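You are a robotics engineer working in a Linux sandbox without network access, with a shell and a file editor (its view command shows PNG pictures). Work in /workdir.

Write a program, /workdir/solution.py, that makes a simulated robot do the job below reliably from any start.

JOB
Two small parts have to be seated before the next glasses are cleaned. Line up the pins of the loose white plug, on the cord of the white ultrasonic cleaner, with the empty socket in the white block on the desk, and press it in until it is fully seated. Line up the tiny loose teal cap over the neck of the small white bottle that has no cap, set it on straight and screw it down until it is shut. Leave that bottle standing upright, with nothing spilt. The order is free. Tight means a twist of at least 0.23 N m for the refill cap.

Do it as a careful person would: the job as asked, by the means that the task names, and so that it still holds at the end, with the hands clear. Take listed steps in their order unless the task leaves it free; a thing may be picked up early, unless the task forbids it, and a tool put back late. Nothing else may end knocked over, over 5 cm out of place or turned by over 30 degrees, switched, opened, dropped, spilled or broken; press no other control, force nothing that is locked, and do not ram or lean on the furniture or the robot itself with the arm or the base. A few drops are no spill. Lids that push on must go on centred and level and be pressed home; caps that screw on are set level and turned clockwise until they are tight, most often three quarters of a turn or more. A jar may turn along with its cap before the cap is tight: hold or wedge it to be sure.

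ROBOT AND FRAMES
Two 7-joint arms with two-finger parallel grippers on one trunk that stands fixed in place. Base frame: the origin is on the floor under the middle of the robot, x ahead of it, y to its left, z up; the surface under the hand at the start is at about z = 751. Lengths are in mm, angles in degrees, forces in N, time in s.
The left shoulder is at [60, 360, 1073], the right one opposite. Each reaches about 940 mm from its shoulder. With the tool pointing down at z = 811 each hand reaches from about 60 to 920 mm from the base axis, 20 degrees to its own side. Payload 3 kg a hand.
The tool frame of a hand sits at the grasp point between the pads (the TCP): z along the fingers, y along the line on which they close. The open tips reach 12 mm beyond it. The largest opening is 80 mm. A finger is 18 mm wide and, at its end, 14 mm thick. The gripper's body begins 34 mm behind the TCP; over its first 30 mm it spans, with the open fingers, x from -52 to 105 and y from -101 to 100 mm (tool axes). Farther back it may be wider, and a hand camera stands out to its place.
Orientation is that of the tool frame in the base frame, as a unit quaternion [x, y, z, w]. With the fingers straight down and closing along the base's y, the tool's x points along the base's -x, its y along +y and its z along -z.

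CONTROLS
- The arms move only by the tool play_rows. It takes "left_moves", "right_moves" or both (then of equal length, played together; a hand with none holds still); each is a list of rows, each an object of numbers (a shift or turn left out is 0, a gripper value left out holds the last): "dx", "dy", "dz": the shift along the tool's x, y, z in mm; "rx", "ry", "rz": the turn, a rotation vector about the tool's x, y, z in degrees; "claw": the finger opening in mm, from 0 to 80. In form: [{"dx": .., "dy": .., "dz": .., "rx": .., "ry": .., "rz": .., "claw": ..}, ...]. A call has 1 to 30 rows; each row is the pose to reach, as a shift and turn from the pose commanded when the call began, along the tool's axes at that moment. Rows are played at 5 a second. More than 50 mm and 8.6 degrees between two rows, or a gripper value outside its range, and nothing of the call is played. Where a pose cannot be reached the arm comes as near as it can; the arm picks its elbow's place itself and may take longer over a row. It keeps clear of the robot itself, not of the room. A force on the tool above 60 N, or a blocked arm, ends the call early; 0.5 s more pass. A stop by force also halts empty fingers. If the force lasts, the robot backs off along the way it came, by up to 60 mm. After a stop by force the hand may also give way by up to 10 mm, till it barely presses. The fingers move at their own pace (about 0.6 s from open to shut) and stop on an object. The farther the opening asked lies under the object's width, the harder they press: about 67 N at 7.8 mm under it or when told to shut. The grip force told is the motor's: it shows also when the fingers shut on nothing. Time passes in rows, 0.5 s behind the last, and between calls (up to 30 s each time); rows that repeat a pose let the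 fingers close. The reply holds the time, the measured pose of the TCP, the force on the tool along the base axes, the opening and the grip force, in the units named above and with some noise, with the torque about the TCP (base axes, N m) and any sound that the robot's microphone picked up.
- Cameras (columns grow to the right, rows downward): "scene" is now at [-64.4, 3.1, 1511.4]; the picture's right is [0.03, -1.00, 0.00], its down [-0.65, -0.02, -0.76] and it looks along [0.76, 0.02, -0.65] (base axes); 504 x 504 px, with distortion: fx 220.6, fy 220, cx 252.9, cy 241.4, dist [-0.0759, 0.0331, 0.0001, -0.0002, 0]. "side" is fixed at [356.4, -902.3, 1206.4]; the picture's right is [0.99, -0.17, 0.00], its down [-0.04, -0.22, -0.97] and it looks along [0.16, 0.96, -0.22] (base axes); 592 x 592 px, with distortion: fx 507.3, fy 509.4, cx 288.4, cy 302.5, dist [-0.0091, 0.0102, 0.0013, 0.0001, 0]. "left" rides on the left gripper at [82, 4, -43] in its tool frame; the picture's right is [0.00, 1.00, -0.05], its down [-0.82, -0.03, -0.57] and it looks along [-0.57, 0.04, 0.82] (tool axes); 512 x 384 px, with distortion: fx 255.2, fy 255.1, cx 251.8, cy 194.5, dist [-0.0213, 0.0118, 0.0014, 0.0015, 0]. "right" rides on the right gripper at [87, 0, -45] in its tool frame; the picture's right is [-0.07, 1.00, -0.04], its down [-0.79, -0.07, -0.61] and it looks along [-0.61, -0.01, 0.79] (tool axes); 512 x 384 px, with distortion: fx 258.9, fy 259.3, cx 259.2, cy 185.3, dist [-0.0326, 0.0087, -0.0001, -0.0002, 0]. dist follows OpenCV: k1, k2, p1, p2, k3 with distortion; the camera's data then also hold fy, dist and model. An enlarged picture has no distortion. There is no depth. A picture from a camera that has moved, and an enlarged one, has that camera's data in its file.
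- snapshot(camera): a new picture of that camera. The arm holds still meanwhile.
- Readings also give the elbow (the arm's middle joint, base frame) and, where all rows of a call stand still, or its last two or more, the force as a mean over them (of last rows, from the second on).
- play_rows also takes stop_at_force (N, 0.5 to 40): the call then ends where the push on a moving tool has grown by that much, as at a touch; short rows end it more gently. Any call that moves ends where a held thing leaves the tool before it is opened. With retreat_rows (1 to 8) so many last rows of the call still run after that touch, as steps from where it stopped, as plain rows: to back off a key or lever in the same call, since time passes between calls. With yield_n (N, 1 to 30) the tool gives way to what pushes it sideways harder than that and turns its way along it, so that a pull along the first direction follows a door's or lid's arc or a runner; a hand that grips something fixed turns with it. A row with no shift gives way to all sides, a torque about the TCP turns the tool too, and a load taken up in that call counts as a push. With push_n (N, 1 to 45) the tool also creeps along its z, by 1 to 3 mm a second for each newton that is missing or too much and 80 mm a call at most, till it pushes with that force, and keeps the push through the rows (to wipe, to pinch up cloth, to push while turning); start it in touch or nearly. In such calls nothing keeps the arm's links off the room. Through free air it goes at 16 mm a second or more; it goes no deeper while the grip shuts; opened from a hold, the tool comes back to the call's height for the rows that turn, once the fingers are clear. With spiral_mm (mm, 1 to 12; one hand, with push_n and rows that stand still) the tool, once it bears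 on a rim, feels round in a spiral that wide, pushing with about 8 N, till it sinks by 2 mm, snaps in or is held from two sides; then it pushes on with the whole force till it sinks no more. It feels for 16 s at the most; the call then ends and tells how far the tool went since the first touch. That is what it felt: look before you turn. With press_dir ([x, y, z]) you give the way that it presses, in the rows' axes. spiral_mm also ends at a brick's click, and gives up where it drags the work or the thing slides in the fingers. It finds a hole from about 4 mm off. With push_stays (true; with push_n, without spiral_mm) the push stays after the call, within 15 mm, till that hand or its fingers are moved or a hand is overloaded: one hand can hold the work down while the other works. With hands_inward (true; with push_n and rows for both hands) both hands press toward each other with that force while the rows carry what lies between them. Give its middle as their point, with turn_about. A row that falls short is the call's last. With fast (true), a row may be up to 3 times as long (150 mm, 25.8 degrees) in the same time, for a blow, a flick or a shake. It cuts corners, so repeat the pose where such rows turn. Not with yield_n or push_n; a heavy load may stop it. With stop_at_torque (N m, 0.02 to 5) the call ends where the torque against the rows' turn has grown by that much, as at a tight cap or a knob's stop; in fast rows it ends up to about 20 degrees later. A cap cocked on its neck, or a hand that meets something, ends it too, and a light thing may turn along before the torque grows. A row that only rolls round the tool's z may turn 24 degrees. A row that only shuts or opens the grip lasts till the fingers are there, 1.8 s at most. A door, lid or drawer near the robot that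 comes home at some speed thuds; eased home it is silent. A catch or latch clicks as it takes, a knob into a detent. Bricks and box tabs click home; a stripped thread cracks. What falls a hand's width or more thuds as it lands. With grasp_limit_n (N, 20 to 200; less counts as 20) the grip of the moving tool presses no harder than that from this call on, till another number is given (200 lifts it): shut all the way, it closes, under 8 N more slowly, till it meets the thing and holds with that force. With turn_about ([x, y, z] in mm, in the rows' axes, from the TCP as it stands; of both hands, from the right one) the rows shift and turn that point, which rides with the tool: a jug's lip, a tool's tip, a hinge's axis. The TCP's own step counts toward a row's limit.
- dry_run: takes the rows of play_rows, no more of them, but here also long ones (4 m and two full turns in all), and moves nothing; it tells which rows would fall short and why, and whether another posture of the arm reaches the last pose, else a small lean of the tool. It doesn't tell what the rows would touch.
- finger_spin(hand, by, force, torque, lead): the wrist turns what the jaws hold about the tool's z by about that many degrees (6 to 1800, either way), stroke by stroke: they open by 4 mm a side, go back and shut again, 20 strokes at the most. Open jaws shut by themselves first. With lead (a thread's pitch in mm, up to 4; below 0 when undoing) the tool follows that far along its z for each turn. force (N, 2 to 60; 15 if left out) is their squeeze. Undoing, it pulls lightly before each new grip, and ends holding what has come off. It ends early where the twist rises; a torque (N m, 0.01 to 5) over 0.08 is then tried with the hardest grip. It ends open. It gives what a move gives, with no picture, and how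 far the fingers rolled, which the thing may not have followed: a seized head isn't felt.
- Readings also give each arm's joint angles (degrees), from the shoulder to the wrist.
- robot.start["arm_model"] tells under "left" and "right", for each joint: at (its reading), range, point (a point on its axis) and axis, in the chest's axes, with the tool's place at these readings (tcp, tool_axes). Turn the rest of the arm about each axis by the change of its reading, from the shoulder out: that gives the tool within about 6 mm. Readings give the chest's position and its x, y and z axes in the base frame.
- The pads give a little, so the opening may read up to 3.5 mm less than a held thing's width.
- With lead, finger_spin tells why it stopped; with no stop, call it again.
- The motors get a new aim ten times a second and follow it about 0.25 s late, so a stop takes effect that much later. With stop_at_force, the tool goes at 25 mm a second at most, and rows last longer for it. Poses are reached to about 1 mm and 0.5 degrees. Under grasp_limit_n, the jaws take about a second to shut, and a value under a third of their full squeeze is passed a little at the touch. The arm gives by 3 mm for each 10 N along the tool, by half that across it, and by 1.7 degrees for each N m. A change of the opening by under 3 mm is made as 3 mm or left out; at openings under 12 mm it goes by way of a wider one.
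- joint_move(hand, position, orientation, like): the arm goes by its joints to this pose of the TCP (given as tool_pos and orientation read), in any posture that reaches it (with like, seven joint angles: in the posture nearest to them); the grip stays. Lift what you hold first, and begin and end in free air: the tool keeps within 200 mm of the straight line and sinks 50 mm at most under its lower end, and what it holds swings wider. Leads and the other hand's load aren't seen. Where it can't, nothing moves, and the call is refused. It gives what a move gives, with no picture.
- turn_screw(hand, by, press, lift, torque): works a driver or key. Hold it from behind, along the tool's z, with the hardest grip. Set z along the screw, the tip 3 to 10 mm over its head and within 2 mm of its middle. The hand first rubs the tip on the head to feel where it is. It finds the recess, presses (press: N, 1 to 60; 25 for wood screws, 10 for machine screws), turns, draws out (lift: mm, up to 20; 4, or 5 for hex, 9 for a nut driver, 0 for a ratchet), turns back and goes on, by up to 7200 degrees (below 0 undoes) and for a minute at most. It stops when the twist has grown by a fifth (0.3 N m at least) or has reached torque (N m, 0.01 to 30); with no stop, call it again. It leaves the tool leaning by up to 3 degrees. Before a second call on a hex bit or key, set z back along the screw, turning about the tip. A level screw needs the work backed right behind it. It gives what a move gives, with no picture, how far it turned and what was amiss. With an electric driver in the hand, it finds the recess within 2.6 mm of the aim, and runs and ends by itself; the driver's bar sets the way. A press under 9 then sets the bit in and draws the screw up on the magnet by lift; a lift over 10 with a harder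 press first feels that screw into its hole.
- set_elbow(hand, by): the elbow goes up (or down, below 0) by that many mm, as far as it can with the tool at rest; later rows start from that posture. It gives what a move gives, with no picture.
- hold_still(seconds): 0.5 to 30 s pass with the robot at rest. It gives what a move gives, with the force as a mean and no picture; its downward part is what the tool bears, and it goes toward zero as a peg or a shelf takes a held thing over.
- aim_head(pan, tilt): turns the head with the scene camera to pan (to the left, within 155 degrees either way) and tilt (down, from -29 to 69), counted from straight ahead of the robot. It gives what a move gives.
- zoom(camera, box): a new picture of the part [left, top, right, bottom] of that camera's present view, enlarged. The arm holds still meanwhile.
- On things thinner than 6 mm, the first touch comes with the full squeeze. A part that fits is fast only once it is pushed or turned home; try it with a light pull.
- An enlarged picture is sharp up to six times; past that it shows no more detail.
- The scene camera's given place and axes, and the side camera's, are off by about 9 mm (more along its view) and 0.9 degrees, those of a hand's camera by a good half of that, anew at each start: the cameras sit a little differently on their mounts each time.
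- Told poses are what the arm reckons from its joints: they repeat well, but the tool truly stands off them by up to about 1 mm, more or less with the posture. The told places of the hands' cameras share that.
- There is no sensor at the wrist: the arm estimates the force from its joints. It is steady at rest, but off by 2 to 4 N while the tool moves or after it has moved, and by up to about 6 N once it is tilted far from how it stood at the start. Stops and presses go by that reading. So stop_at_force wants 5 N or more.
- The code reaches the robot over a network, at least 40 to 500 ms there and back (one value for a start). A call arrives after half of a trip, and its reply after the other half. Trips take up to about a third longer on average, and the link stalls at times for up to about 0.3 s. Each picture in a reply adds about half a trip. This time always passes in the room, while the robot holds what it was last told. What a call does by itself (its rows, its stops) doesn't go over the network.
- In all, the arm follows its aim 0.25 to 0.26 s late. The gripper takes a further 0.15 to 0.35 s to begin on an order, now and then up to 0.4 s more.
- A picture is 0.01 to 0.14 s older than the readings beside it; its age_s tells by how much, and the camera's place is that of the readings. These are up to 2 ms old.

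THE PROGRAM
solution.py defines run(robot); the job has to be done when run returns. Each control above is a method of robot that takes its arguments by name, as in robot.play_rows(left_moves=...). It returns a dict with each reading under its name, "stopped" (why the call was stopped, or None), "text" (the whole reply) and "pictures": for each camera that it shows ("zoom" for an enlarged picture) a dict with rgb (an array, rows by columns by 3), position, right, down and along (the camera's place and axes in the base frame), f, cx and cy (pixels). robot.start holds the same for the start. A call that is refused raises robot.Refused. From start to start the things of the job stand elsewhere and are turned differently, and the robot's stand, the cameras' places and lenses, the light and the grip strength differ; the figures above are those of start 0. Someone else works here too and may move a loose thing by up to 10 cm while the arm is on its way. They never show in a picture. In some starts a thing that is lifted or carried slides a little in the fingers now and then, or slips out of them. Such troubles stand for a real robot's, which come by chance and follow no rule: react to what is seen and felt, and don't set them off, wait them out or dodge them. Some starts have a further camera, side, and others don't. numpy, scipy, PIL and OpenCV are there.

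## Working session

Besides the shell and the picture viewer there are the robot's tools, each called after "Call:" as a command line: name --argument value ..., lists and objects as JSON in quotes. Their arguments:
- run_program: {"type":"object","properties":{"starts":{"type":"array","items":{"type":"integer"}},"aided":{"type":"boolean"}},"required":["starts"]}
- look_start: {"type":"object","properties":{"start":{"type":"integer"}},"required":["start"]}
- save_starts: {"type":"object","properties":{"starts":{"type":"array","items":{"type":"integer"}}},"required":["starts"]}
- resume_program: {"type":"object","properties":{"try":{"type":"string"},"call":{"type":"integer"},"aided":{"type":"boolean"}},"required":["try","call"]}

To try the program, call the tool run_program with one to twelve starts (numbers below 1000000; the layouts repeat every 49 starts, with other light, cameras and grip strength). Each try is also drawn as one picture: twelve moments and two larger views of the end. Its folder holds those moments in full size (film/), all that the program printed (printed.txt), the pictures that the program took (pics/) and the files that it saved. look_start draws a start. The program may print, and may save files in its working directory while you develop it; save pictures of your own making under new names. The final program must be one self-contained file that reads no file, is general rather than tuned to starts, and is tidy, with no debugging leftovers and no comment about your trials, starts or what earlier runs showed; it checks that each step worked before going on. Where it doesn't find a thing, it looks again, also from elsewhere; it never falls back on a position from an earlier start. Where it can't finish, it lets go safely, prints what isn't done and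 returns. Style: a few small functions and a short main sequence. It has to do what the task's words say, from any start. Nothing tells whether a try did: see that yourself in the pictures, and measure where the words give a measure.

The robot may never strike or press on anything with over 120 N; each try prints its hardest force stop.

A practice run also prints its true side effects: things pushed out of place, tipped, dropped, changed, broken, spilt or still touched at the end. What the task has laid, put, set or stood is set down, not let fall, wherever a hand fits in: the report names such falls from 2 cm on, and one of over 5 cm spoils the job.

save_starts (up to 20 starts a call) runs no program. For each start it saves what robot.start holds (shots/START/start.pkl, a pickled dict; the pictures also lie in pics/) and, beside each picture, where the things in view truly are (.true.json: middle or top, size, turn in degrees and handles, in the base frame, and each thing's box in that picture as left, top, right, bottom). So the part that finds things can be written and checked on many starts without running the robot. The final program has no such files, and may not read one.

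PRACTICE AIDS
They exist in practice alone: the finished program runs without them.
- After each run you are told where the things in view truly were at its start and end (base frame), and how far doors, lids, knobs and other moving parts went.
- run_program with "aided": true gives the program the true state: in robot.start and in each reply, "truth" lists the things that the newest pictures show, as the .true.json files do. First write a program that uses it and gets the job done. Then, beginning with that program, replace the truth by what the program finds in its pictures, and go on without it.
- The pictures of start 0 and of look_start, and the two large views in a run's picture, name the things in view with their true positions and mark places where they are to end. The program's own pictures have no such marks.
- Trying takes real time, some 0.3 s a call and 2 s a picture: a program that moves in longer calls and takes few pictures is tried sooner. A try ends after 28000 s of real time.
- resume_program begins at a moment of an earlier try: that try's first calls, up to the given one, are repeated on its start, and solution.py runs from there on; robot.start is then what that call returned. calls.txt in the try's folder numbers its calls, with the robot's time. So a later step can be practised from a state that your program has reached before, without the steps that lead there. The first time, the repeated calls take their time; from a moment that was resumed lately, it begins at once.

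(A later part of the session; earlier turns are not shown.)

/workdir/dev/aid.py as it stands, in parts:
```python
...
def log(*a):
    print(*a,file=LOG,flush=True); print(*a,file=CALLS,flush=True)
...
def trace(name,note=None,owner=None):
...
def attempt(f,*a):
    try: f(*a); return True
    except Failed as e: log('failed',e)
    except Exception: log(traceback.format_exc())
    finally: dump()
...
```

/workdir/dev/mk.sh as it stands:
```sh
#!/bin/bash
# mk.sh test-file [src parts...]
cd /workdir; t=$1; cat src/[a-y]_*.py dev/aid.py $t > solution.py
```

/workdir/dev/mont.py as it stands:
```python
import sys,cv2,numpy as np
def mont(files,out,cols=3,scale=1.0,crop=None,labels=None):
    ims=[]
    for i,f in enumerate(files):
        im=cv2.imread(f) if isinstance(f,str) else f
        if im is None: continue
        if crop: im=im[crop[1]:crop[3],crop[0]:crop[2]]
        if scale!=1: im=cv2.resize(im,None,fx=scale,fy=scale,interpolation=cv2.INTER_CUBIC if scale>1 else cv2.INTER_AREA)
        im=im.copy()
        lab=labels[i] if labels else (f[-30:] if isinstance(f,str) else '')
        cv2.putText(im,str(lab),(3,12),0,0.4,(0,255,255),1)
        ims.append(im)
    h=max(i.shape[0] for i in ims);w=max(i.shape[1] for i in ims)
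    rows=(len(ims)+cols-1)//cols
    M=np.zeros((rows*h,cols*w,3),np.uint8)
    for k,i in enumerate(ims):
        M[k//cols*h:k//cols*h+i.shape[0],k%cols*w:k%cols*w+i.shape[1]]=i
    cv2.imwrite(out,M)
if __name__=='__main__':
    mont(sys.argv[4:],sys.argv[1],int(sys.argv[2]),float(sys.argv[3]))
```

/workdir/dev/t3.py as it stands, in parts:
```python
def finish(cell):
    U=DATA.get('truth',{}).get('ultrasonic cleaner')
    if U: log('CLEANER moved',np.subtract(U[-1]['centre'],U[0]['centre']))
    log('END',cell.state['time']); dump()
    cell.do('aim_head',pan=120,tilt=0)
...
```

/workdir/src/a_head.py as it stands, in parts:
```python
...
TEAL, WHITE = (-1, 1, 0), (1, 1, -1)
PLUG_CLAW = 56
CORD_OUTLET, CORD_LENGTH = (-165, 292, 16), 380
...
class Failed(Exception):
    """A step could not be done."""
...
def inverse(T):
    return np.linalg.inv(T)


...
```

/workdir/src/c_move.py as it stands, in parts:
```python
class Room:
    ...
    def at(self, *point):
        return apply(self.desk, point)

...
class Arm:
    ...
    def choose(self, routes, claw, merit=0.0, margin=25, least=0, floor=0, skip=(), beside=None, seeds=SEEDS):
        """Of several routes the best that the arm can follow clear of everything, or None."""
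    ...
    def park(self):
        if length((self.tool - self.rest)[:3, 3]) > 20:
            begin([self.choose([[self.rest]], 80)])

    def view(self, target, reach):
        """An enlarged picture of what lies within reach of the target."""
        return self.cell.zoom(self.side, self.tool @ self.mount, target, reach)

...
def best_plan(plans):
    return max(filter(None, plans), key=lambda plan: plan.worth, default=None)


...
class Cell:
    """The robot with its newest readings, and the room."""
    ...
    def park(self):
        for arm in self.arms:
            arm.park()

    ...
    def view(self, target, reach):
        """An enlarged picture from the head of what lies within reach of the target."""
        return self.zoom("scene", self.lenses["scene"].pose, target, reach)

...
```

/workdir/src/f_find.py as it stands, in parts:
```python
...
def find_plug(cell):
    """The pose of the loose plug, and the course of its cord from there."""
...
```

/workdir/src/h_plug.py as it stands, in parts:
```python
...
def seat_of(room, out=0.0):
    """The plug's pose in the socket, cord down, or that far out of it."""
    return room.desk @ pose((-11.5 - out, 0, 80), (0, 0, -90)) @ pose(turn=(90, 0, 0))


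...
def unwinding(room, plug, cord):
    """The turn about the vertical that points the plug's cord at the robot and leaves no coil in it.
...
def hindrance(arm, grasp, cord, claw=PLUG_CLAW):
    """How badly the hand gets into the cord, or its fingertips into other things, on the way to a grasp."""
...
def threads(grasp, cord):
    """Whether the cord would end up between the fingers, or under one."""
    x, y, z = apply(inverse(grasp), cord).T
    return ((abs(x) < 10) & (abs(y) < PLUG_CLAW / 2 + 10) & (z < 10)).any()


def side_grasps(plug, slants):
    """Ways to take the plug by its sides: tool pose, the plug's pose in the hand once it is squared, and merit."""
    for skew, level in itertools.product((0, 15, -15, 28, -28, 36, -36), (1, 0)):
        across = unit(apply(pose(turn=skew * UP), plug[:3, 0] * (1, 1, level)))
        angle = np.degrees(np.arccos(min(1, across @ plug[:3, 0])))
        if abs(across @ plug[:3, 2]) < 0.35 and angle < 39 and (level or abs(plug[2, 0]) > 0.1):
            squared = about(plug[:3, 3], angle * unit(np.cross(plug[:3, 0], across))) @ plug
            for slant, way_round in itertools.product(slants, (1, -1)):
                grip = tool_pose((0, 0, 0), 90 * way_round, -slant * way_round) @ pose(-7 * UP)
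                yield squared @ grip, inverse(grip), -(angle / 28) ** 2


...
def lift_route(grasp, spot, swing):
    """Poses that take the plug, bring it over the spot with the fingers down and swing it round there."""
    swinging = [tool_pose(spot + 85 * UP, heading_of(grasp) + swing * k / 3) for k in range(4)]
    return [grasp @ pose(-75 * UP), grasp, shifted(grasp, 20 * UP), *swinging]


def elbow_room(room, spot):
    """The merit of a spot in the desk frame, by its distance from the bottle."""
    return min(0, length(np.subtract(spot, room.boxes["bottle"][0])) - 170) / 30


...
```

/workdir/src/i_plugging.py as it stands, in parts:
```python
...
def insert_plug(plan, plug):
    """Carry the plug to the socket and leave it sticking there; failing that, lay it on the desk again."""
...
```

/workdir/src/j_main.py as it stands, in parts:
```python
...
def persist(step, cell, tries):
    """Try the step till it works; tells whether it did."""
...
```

```bash
cd /workdir && cat dev/s3.py; cat /tmp/a.py; cat /tmp/w.py; cat dev/cords.py; cat dev/off.py; ls dev; ls runs | tail -30
```

```text
# s3.py RUN...: one line per plug move, and top views of each state
exec(open('/workdir/dev/ds.py').read())
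import re
ims=[]; N=9
def top(P,c):
    im=np.full((230,200,3),40,np.uint8); im[-1]=im[:,-1]=128
    px=lambda p:np.c_[(320-p[:,1])/2,(80-p[:,0])/2].astype(np.int32)
    for n in ('cleaner','block','glasses','shelf'): cv2.rectangle(im,*map(tuple,px(np.array(Room().boxes[n]))),(90,90,90))
    for j,part in sorted(enumerate(PLUG),key=lambda a:apply(P,a[1])[:,2].mean()): cv2.fillConvexPoly(im,cv2.convexHull(px(apply(P,part))),(255,255,255) if j<2 else (200,100,255))
    for i in np.argsort(c[:,2]): cv2.circle(im,tuple(px(c)[i]),1,cv2.applyColorMap(np.uint8([[min(255,max(0,c[i,2]*2+30))]]),cv2.COLORMAP_JET)[0,0].tolist(),-1)
    return im
for r in runs(*sys.argv[1:]):
    D=load(r); out=r+':'; L=open(f'/workdir/runs/{r}/long.txt').read().split('\n'); gap=''
    for l in L:
        m=re.search(r' gap ([\d.]+) ',l)
        if m: gap=m[1]
        for pat,fmt in ((r'#(\d+) fit_plug Fit\((\S+).*z\[.* (\S+) ?\]','\n  #{} fit {} z{}'),(r'plan_(\w)\w+ Plan\((\S+) (\w)',' {}({}{})'),(r'confirm plug (\S+)',' c{}'),(r'TROUBLE \S+ (.{0,24})',' !{} g'+gap),(r'(shift|drag|insert|press)_plug  ',' {}'),(r'^  (touch|spiral|in) ([-\d.]+) ',' {}{}'),(r'CLEANER moved (.*)','\n  cleaner {}'),(r'^(Traceback|REFUSED)',' {}'),(r'^NOTE (.*)',' {}')):
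            m=re.search(pat,l)
            if m: out+=fmt.format(*m.groups())
        m=re.search(r'unwinding (\S+)\.\d+ off (\S+) score (\S+)',l)
        if m and ' turn ' not in out.split('\n')[-1]: out+=' turn {} off {} sc {}'.format(*m.groups())
    print(out)
    row=[label(top(inverse(D['desk'])@e['plug'],apply(inverse(D['desk']),e['r'])),r[9:]+':%d'%i) for i,e in enumerate(D.get('cord',[])) if 'plug' in e][:N]
    ims+=row+[np.zeros((2,2),np.uint8)]*(-len(row)%N if len(row)>3 or 1 else 0)
sheet(ims,N)
exec(open('/workdir/dev/off.py').read())
ks=[int(a) for a in sys.argv[1:]] or sorted(int(f[17:-4]) for f in glob.glob('/workdir/dev/cord[0-9]*.pkl'))
def desc(p,cord):
    if not p: return 'NONE'
    a=p.arm; g,h=a.clearance(p.postures,PLUG_CLAW); i=int(np.minimum(g,h).argmin()); G=p.route[1]
    return '%.1f %s lean %.0f hind %.1f thr %d [%d %s] endlean %.0f h%.0f q4 %d'%(p.worth,a.side[0],np.degrees(np.arccos(-G[2,2])),hindrance(a,G,cord),threads(G,cord),i,why(a,p.postures[i],PLUG_CLAW,1),np.degrees(np.arccos(-p.route[-1][2,2])),heading_of(p.route[-1]),p.postures[-1][3])
for k in ks:
    cell,T=fake(k); room=cell.room; room.note_bottle(np.array(T['refill bottle']['centre']))
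    P,c=pickle.load(open(f'/workdir/dev/cord{k}.pkl','rb')); plug=room.desk@P; cord=apply(room.desk,c)
    t=time.time(); p=plan_plugging(cell,plug,cord); t1=time.time()-t
    print(k,'turn %.0f'%unwinding(room,plug,cord),'D',desc(p,cord),'%.0fs'%t1,end=' ')
    if not p or p.worth<0.8:
        t=time.time(); p=plan_shifting(cell,plug,cord); print('\n     S',desc(p,cord),p and apply(inverse(room.desk),p.route[-2][:3,3]).round(),'%.0fs'%(time.time()-t),end='')
    print(flush=True)
exec(open('/workdir/dev/off.py').read())
room=Room(); room.desk=np.eye(4)
for k in sorted(int(f[17:-4]) for f in glob.glob('/workdir/dev/cord[0-9]*.pkl')):
    P,c=pickle.load(open(f'/workdir/dev/cord{k}.pkl','rb'))
    u=unwinding(room,P,c); C=[round(coil(apply(P,(x,0,0)),c)) for x in (-15,0,15)]
    print(k,P[:2,3].round(),'turn',round(u),C,'off',round(u+20-C[1]))
# cords.py RUN...: refresh cord pkls from runs, check against truth
exec(open('/workdir/dev/ds.py').read())
for r in runs(*sys.argv[1:]):
    D=load(r); k=int(r.split('start')[1])%49
    t=D.get('truth',{}).get('ultrasonic cleaner plug',[None])[0]
    if 'cord' not in D: print(r,'NO CORD',[round(e['score']) for e in D.get('cord0',[])],[f['r'][0] for f in D.get('fit_plug',[])]); continue
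    e=D['cord'][0]; P=e['plug']; f=[f for f in D['fit_plug'] if f['r'][0]>0.65][0]
    pickle.dump((inverse(D['desk'])@P,apply(inverse(D['desk']),e['r'])),open(f'/workdir/dev/cord{k}.pkl','wb'))
    if 'cord0' in D: print(r,'s0 %.0f s %.0f fit %.2f'%(D['cord0'][0]['score'],e['score'],f['r'][0]),t and ('err',(apply(P,-9.5*UP)-t['centre']).round().tolist(),round((bearing(P[:3,0])-t['yaw']+180)%360-180)),'outlet',apply(inverse(D['desk']),D['cord0'][0]['r'][0]).round())
import sys,glob,pickle,os,time
sys.path.insert(0,'/workdir/dev')
from truth import things
exec(''.join(open(f).read() for f in sorted(glob.glob('/workdir/src/[a-y]_*.py'))))
np.set_printoptions(precision=2,suppress=True,linewidth=220)
class Fake:
    def __init__(s,k): s.start=pickle.load(open(f'/workdir/shots/{k}/start.pkl','rb'))
def fake(k):
    cell=Cell(Fake(k)); T=things(k); S=T['socket']
    cell.room.desk=pose(S['centre'],(0,0,S['yaw']+90))@pose((-11,0,-80))
    for a in (cell.left,cell.right):
        Q,ok=a.kin.solve(a.read('joint angles')[None],a.rest[None]); setq(a,Q[0])
    return cell,T
def setq(a,q):
    T=a.kin.chain(np.array(q,float)[None])[0,6]@a.kin.tool; s=a.cell.state
    s[a.side+'_joint angles']=q; s[a.side+'_tool_pos']=T[:3,3]; s[a.side+'_orientation']=Rotation.from_matrix(T[:3,:3]).as_quat()
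def why(a,q,claw,n=3):
    c,r=a.kin.spheres(q[None],claw); c=c[:,:-3]; r=r[:-3]; L=apply(inverse(a.cell.room.desk),c[0]); o=[]
    g=L[:,2]-r; o.append((g.min().round(),'floor',int(g.argmin())))
    for name,(lo,hi) in a.cell.room.boxes.items():
        g=length(L-np.clip(L,lo,hi))-r; o.append((g.min().round(),name,int(g.argmin())))
    return ' '.join('%s#%d:%d'%(b,c,a) for a,b,c in sorted(o)[:n])
RAISED=(0,13,17,20,22,27,28,32,33,37,43,44,47)
def guess_plug(k,T):
    t=T['ultrasonic cleaner plug']; tilt=t['tilt']*(-1 if k in RAISED else 1)
    return pose(t['centre'],t['yaw']*UP)@pose(turn=(tilt,0,0))@pose(9.5*UP)
aid.py
base0.py
base1.py
cord0.pkl
cord1.pkl
cord13.pkl
cord17.pkl
cord18.pkl
cord20.pkl
cord22.pkl
cord23.pkl
cord28.pkl
cord3.pkl
cord32.pkl
cord33.pkl
cord34.pkl
cord35.pkl
cord36.pkl
cord37.pkl
cord38.pkl
cord39.pkl
cord4.pkl
cord40.pkl
cord42.pkl
cord43.pkl
cord44.pkl
cord45.pkl
cord46.pkl
cord48.pkl
cord8.pkl
cord9.pkl
cords.py
ds.py
kin0.py
last.py
layout.py
mk.sh
mkr.sh
mont.py
off.py
ov.py
plot.py
s2.sh
s3.py
sum.py
t1.py
t2.py
t3.py
t4.py
t5.py
t_cap.py
t_help.py
t_hook.py
t_plug.py
t_two.py
truth.py
037_start28
037_start32
037_start33
037_start37
038_start37
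039_start0
040_start17
040_start18
040_start22
040_start27
040_start29
040_start39
040_start41
040_start43
040_start44
040_start47
040_start48
040_start50
041_start0
041_start18
041_start28
041_start32
041_start36
041_start37
041_start39
041_start43
041_start9
042_start37
043_start37
044_start9
```

```bash
cd /workdir && cat dev/ds.py; cat /tmp/side.py; cat dev/plot.py; python /tmp/w.py
```

```text
exec(open('/workdir/dev/off.py').read())
from mont import mont
def load(run): return pickle.load(open(f'/workdir/runs/{run}/data.pkl','rb'))
def bgr(v): return np.ascontiguousarray(np.clip(v.rgb if isinstance(v,View) else v['rgb'],0,255).astype(np.uint8)[...,::-1])
def calib(D):
    v=View(D['scene_socket'][0]); px=find_holes(v,831); P=v.on_level(px,831); sights=[('scene',v,px)]
    for cam,tag in (('left','left_socket'),('right','socket')):
        for p in D[tag]:
            v=View(p); sights.append((cam,v,find_holes(v,831)))
    return calibrate(sights,pose(P.mean(0)-[0,0,80]))
def draw(v,shape,place,half=None):
    im=bgr(v); im=np.clip(im*(200/np.percentile(im,98)),0,255).astype(np.uint8)
    for p in outline(shape,place,v)[1]: cv2.circle(im,tuple((p*8).round().astype(int)),6,(0,0,255),-1,cv2.LINE_AA,3)
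    if half:
        c=v.project(place[:3,3]); r=int(half*v.scale(place[:3,3])); im=cv2.resize(cv2.getRectSubPix(im,(2*r,2*r),tuple(c.round())),(300,300),interpolation=cv2.INTER_CUBIC)
    return im
def unpack(p): return View(dict(p,rgb=cv2.imdecode(p['rgb'],1)))
def runs(*pats): return [os.path.basename(d) for p in pats for d in sorted(glob.glob('/workdir/runs/%s*'%p))]
def sheet(ims,cols,out='/tmp/m.png'):
    h=max(i.shape[0] for i in ims); w=max(i.shape[1] for i in ims); rows=-(-len(ims)//cols); M=np.zeros((rows*h,cols*w,3),np.uint8)
    for k,i in enumerate(ims):
        if i.ndim==2: i=np.dstack([np.clip(i,0,255).astype(np.uint8)]*3)
        M[k//cols*h:k//cols*h+i.shape[0],k%cols*w:k%cols*w+i.shape[1]]=i
    cv2.imwrite(out,M)
def label(im,t): cv2.putText(im,t,(3,14),0,0.45,(0,255,255),1,cv2.LINE_AA); return im
exec(open('/workdir/dev/ds.py').read())
ims=[]
for k in [int(a) for a in sys.argv[1:]]:
    P,c=pickle.load(open(f'/workdir/dev/cord{k}.pkl','rb'))
    F=inverse(pose(P[:3,3]*(1,1,0),bearing(P[:3,0])*UP)); P=F@P; c=apply(F,c)
    im=np.full((340,250,3),40,np.uint8); im[-1]=im[:,-1]=128; im[140]=100
    for px in (lambda p:np.c_[p[:,1]+95,140-p[:,2]].astype(np.int32), lambda p:np.c_[p[:,1]+95,250+p[:,0]].astype(np.int32)):
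        for part in PLUG[::-1]: cv2.fillConvexPoly(im,cv2.convexHull(px(apply(P,part))),(255,255,255))
        for i in np.argsort(c[:75,2]): cv2.circle(im,tuple(px(c)[i]),2,cv2.applyColorMap(np.uint8([[min(255,i*3+20)]]),cv2.COLORMAP_JET)[0,0].tolist(),-1)
    ims.append(label(im,'%d roll %.0f'%(k,np.degrees(np.arcsin(P[2,0])))))
sheet(ims,6)
exec(open('/workdir/dev/ds.py').read())
ims=[]
for k in [int(a) for a in sys.argv[1:]] or sorted(int(f[17:-4]) for f in glob.glob('/workdir/dev/cord[0-9]*.pkl')):
    P,c=pickle.load(open(f'/workdir/dev/cord{k}.pkl','rb')); im=np.full((230,170,3),40,np.uint8); im[-1]=im[:,-1]=128
    px=lambda p:np.c_[(320-p[:,1])/2,(110-p[:,0])/2].astype(np.int32)
    for n in ('cleaner','block','glasses','shelf'): cv2.rectangle(im,*map(tuple,px(np.array(Room().boxes[n]))),(90,90,90))
    for part in PLUG[::-1]: cv2.fillConvexPoly(im,cv2.convexHull(px(apply(P,part))),(255,255,255))
    for i in np.argsort(c[:,2]): cv2.circle(im,tuple(px(c)[i]),2,cv2.applyColorMap(np.uint8([[min(255,max(0,c[i,2]*2+15))]]),cv2.COLORMAP_JET)[0,0].tolist(),-1)
    ims.append(label(im,str(k)))
sheet(ims,8)
0 [-222.  200.] turn -308 [-338, -295, -252] off 7
1 [ 26. 205.] turn -172 [-260, -238, -216] off 86
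3 [-264.  130.] turn 249 [217, 239, 262] off 30
4 [-114.  148.] turn -262 [-306, -284, -262] off 42
8 [-16. 140.] turn -130 [-228, -208, -187] off 98
9 [-231.   72.] turn -294 [-228, -208, -188] off -66
13 [-163.  163.] turn 310 [322, 342, 364] off -12
17 [-216.  173.] turn -171 [-126, -73, -42] off -78
18 [-149.   88.] turn 306 [374, 399, -296] off -73
20 [-228.  134.] turn -253 [-229, -188, -148] off -45
22 [-178.  202.] turn -253 [-270, -247, -224] off 14
23 [-68. 107.] turn -50 [-164, -143, -121] off 113
28 [-118.  174.] turn 298 [279, 300, 322] off 18
32 [-251.  232.] turn -302 [403, -244, -176] off -38
33 [ 35. 188.] turn 27 [33, 61, 89] off -14
34 [  0. 179.] turn -214 [-319, -297, -275] off 103
35 [-191.  203.] turn -204 [-210, -184, -159] off 0
36 [-233.  176.] turn 320 [264, 272, 285] off 68
37 [-227.  181.] turn -342 [414, 435, -264] off -757
38 [-193.  143.] turn -152 [-231, -210, -189] off 78
39 [-189.  191.] turn -309 [-358, -289, -221] off 0
40 [-278.  174.] turn -165 [-65, -33, 0] off -112
42 [-133.  182.] turn -108 [-165, -139, -113] off 51
43 [-217.   91.] turn 330 [359, 392, 424] off -42
44 [-19. 136.] turn 78 [118, 162, 205] off -64
45 [ 23. 148.] turn -157 [-234, -214, -193] off 77
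46 [-61. 131.] turn -153 [-235, -214, -193] off 81
48 [-230.  177.] turn -170 [-173, -140, -107] off -10
```

View /workdir/start0/pics/000_scene.png

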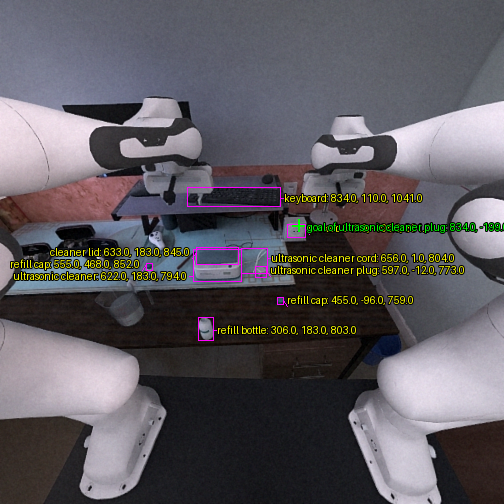

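```bash
cd /workdir && python dev/plot.py && cp /tmp/m.png /tmp/m1.png && python /tmp/side.py 0 18 28 32 37 39 43 13 9 22 35 48
```

```text
(no output)
```

View /tmp/m1.png

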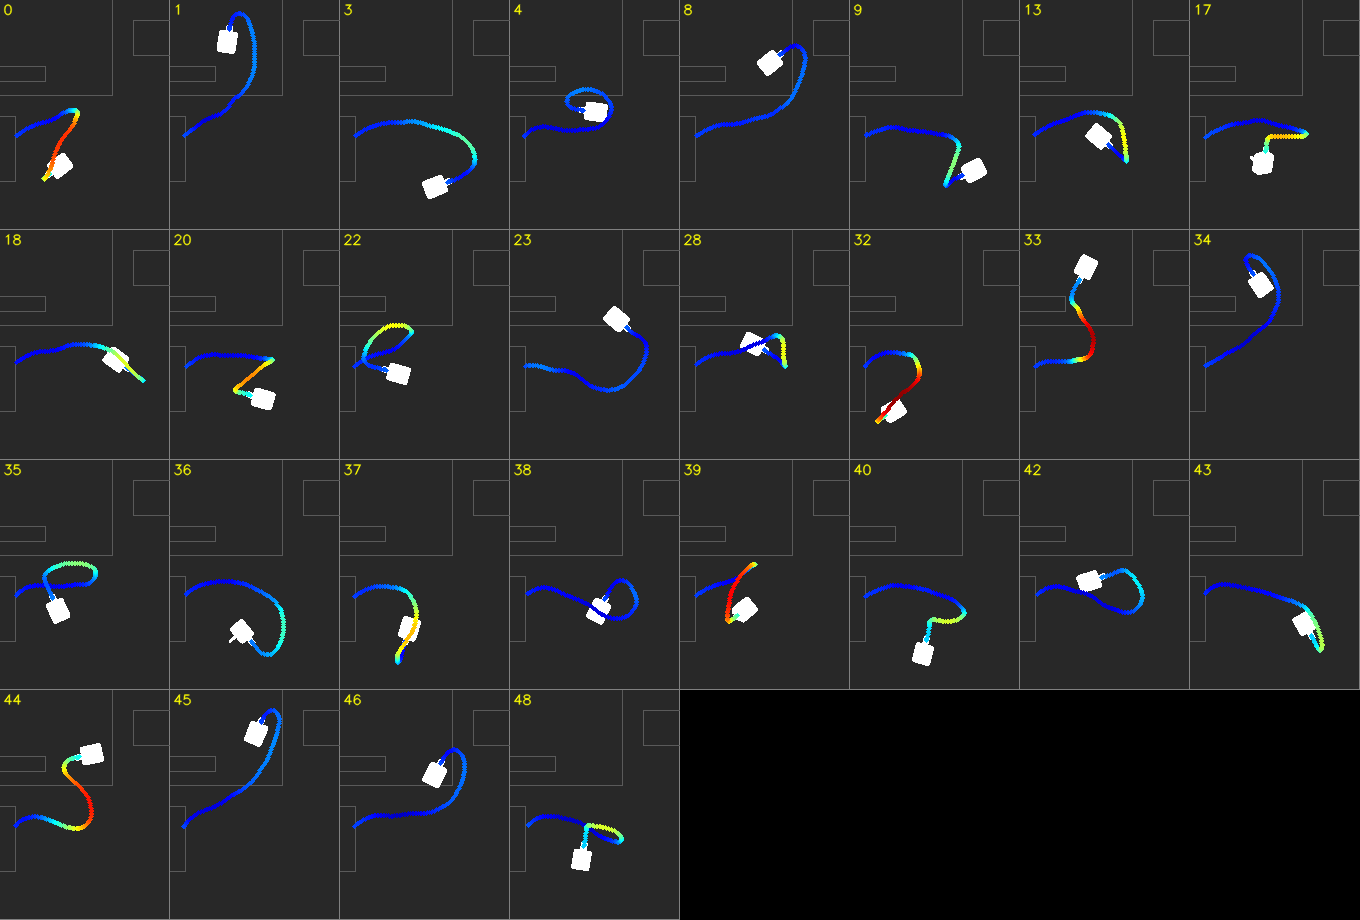

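View /tmp/m.png

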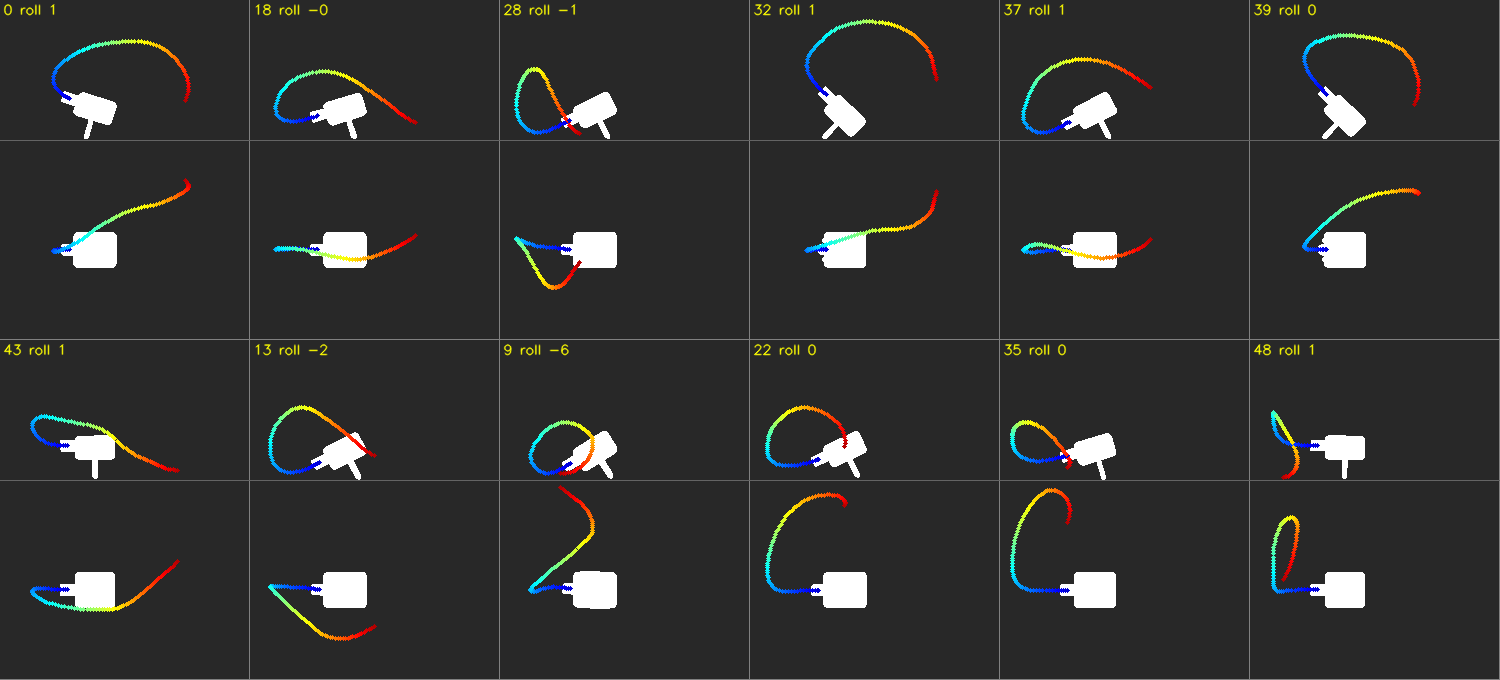

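```bash
cd /workdir && python dev/s3.py 041
```

```text
041_start0:
  #86 fit 0.90 z0.95 turn -307 off -59 sc 82 s(-1.00r) c0.92 c0.93 !the fingers missed what  g55.5
  #148 fit 0.90 z0.95 turn -304 off -72 sc 84 s(-1.22r) c0.93 c0.93 shift
  #209 fit 0.94 z0.81 turn -302 off -19 sc 88 p(-9.36r) s(0.26r) c0.94 c0.95 shift
  #271 fit 0.93 z0.81 turn -303 off -74 sc 91 p(-10.62r) s(-0.05r) c0.93 c0.95 shift
  #334 fit 0.93 z0.81 turn -292 off -26 sc 84 p(-11.58r) s(-0.82l) c0.94 c0.94 shift !the plug could not be la g55.9
  cleaner [0. 0. 0.]
041_start18:
  #93 fit 0.92 z0.95 turn 306 off -93 sc 122 p(-6.48r) s(2.06r) c0.84 c0.78 shift
  #155 fit 0.98 z0.35 turn 253 off 33 sc 126 s(-4.14r) c0.99 c0.98 shift
  #218 fit 0.39 z0.48 !the plug was not found g56.3
  #257 fit 0.98 z0.29 turn 206 off 26 sc 122 s(-5.17r) c0.99 c0.98 shift
  #320 fit 0.32 z0.69 !the plug was not found g56.3
  cleaner [-18. -15.   0.]
041_start28:
  #96 fit 0.97 z0.9 turn 297 off 10 sc 100 s(0.99r) c0.92 c0.71 shift
  #162 fit 0.59 z0.58 !the plug was not found g56.0
  #202 fit 0.96 z0.47 turn 279 off 81 sc 122 s(-1.22l) c0.97 c0.98 shift
  #266 fit 0.97 z0.41 turn 244 off 77 sc 130 s(-0.23r) c0.98 c0.96 shift
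  #330 fit 0.97 z0.35 turn 208 off 59 sc 129 s(-1.13r) c0.96 c0.96 shift
  #392 fit 0.97 z0.41 turn 187 off 117 sc 127 s(-1.37r) c0.96 c0.96 !the fingers missed what  g55.8
  cleaner [0. 0. 0.]
041_start32:
  #89 fit 0.89 z0.71 turn -122 off 72 sc 57 p(-26.04r) s(-3.12r) c0.78 c0.82 !the fingers missed what  g56.1
  #152 fit 0.95 z0.71 turn 60 off 305 sc 87 s(-5.87r) c0.94 c0.37 !the plug is no longer wh g56.1
  cleaner [1. 3. 0.]
041_start36:
  #88 fit 0.95 z0.34 turn 321 off 46 sc 137 s(0.19r) c0.94 c0.93 shift
  #148 fit 0.98 z0.89 turn 274 off -83 sc 128 p(1.36r) c0.95 c0.96 touch7.8 in5.2 insert touch4.0 press
  cleaner [0. 0. 0.]
041_start37:
  #94 fit 0.93 z0.89 turn -342 off -822 sc 117 p(-7.75r) s(1.29l) c0.79 c0.81 shift
  #157 fit -0.02 z-0.87 !the plug was not found g80.0
  #205 fit -0.01 z-0.37 !the plug was not found g80.0
  cleaner [ -37. -282.    1.]
041_start39:
  #87 fit 0.94 z0.71 turn -309 off -7 sc 111 s(-3.21r) c0.91 c0.92 !the fingers missed what  g56.2
  #149 fit 0.92 z0.9 turn -261 off -33 sc 117 p(1.41r) c0.9 c0.9 touch17.9 spiral9.2 in9.2 insert touch4.8 press
  cleaner [1. 1. 0.]
041_start43: turn 330 off -78 sc 123 s(2.36r) c0.83 c0.8 shift
  #145 fit 0.97 z0.7 turn 250 off -68 sc 130 p(-2.99r) s(-1.75r) c0.94 c0.9 !the fingers missed what  g55.9
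  #207 fit 0.89 z0.64 turn 432 off 118 sc 63 d(2.59r) drag
  #261 fit 0.84 z0.41 turn 420 off 127 sc 59 s(-0.17l) c0.83 c0.82 shift
  #321 fit 0.94 z0.83 turn 577 off 147 sc 99 s(1.84r) c0.9 c0.85 shift
  #383 fit 0.98 z0.89 turn 163 off -152 sc 106 p(3.00r) c0.94 c0.9 touch17.1 spiral5.2 in5.2 insert touch4.9 press
  cleaner [0. 0. 0.]
041_start9:
  #86 fit 0.73 z0.96 turn 59 off -79 sc 69 p(1.58r) c0.67 c0.77 touch11.4 in11.2 insert touch36.8 press !the plug has come out ag g79.6
  #180 fit 0.96 z0.87 turn -355 off -120 sc 112 s(-0.39r) c0.97 c0.92 shift
  #241 fit 0.99 z0.86 turn -306 off -138 sc 106 s(0.82r) c0.97 c0.96 shift
  #300 fit 0.98 z0.9 turn 75 off 146 sc 92 p(1.95r) c0.94 c0.83 touch12.5 in6.9 insert touch10.4 press
  cleaner [0. 0. 0.]
```

View /tmp/m.png

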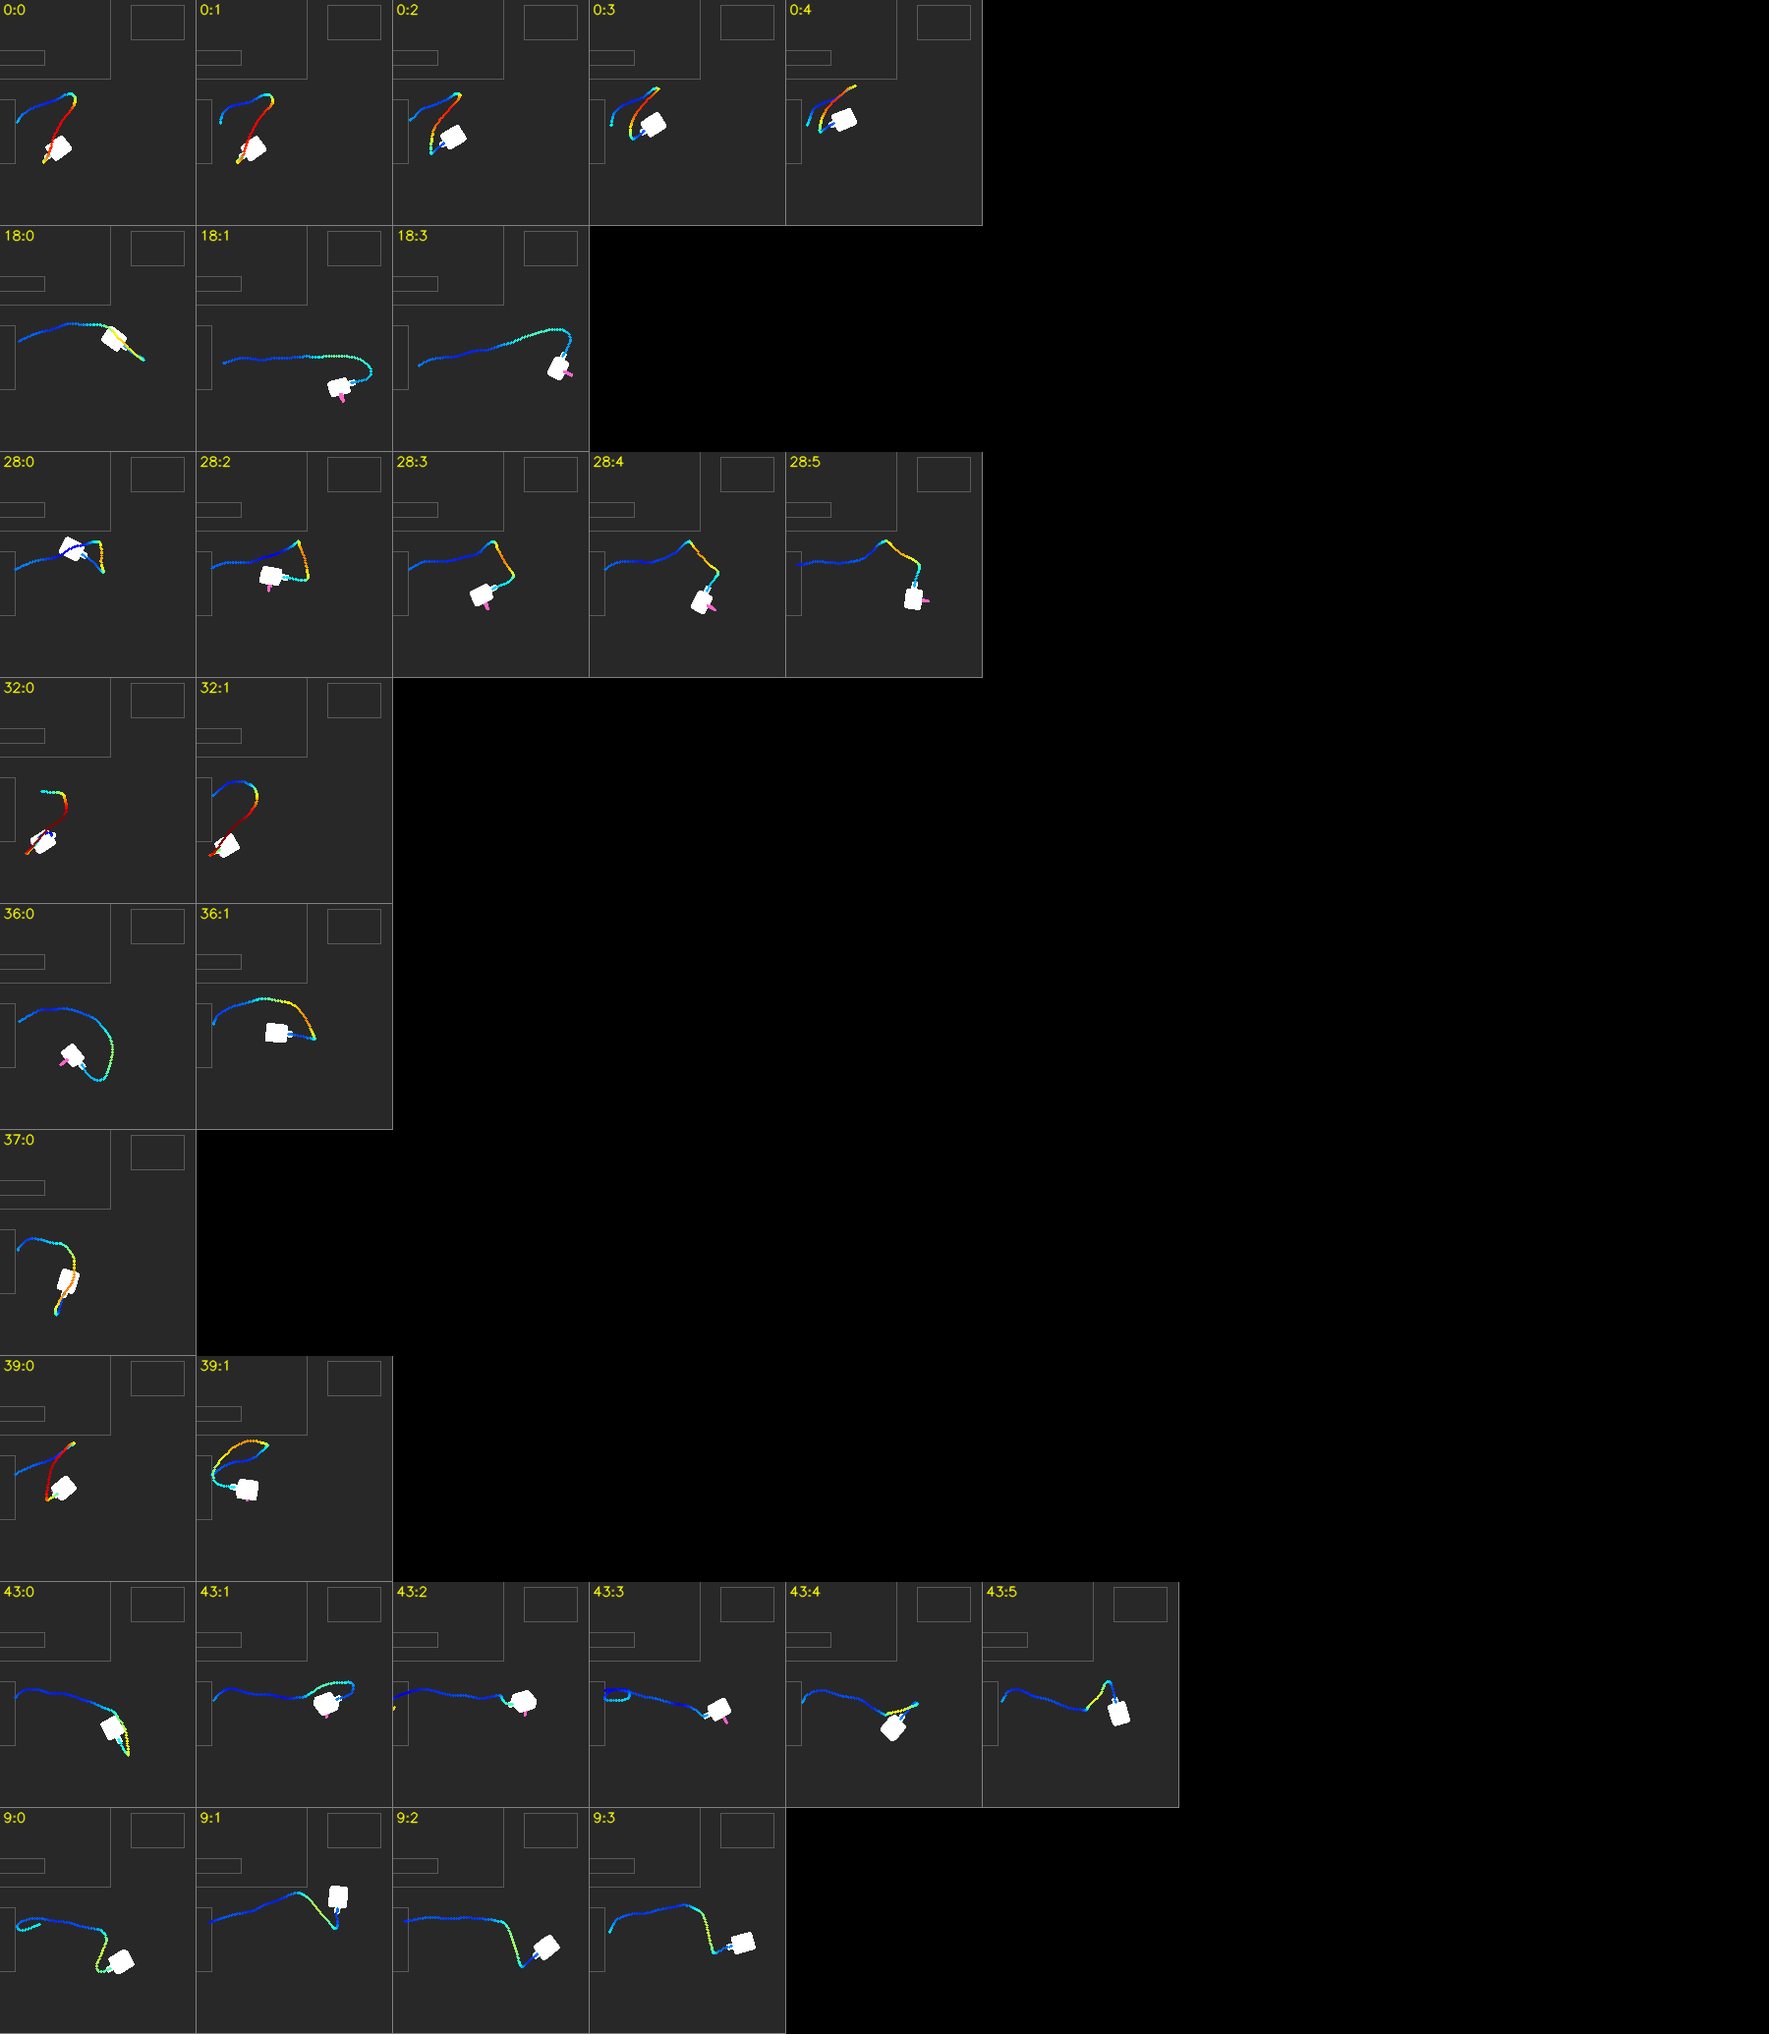

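```bash
cd /workdir && sed -i 's/(0, 15, -15, 28, -28, 36, -36)/(0, 12, -12, 22, -22)/; s/angle < 39 and/angle < 28 and/' src/h_plug.py && sed -i 's/^PLUG_CLAW = 56/PLUG_CLAW = 52/' src/a_head.py && cat > dev/t6.py <<'EOF'
def plan_plugging(cell, plug, cord):
    room, routes, merits = cell.room, [], []
    turn = (unwinding(room, plug, cord)+180)%360-180
    for grasp, held, merit in side_grasps(plug, range(10, 70, 8)):
        merit -= hindrance(cell.right, grasp, cord)/3
        merit -= ((np.degrees(np.arccos(-held[2, 2])) - 40) / 30) ** 2
        for spot, short in itertools.product(((-180, 55, 0), (-195, 100, 0), (-240, 110, 0)), (0, 45)):
            route = lift_route(grasp, room.at(*spot), turn - np.clip(turn, -short, short))
            routes.append(route + [seat_of(room, out) @ inverse(held) for out in (50, 0)])
            merits.append(merit + elbow_room(room, spot) - short / 200)
    return best_plan(arm.choose(routes, PLUG_CLAW, merits, margin=20, least=3) for arm in cell.arms if routes)
trace('plan_plugging')
def bring_plug(cell):
    plug, cord = find_plug(cell); cell.right.park()
    p=plan_plugging(cell,plug,cord)
    if not p: raise Failed('no plan')
    log('NOTE thr %d slant %.0f'%(threads(p.route[1],cord),np.degrees(np.arccos(p.route[-1][:3,2]@cell.room.desk[:3,0]))))
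    insert_plug(p,plug)
def run(robot):
    cell=Cell(robot)
    attempt(lambda: persist(survey,cell,2) and persist(plug_in,cell,2))
    attempt(cell.park); cell.view(cell.room.at(-100,150,40),230); finish(cell)
EOF
dev/mk.sh dev/t6.py
```

```text
(no output)
```

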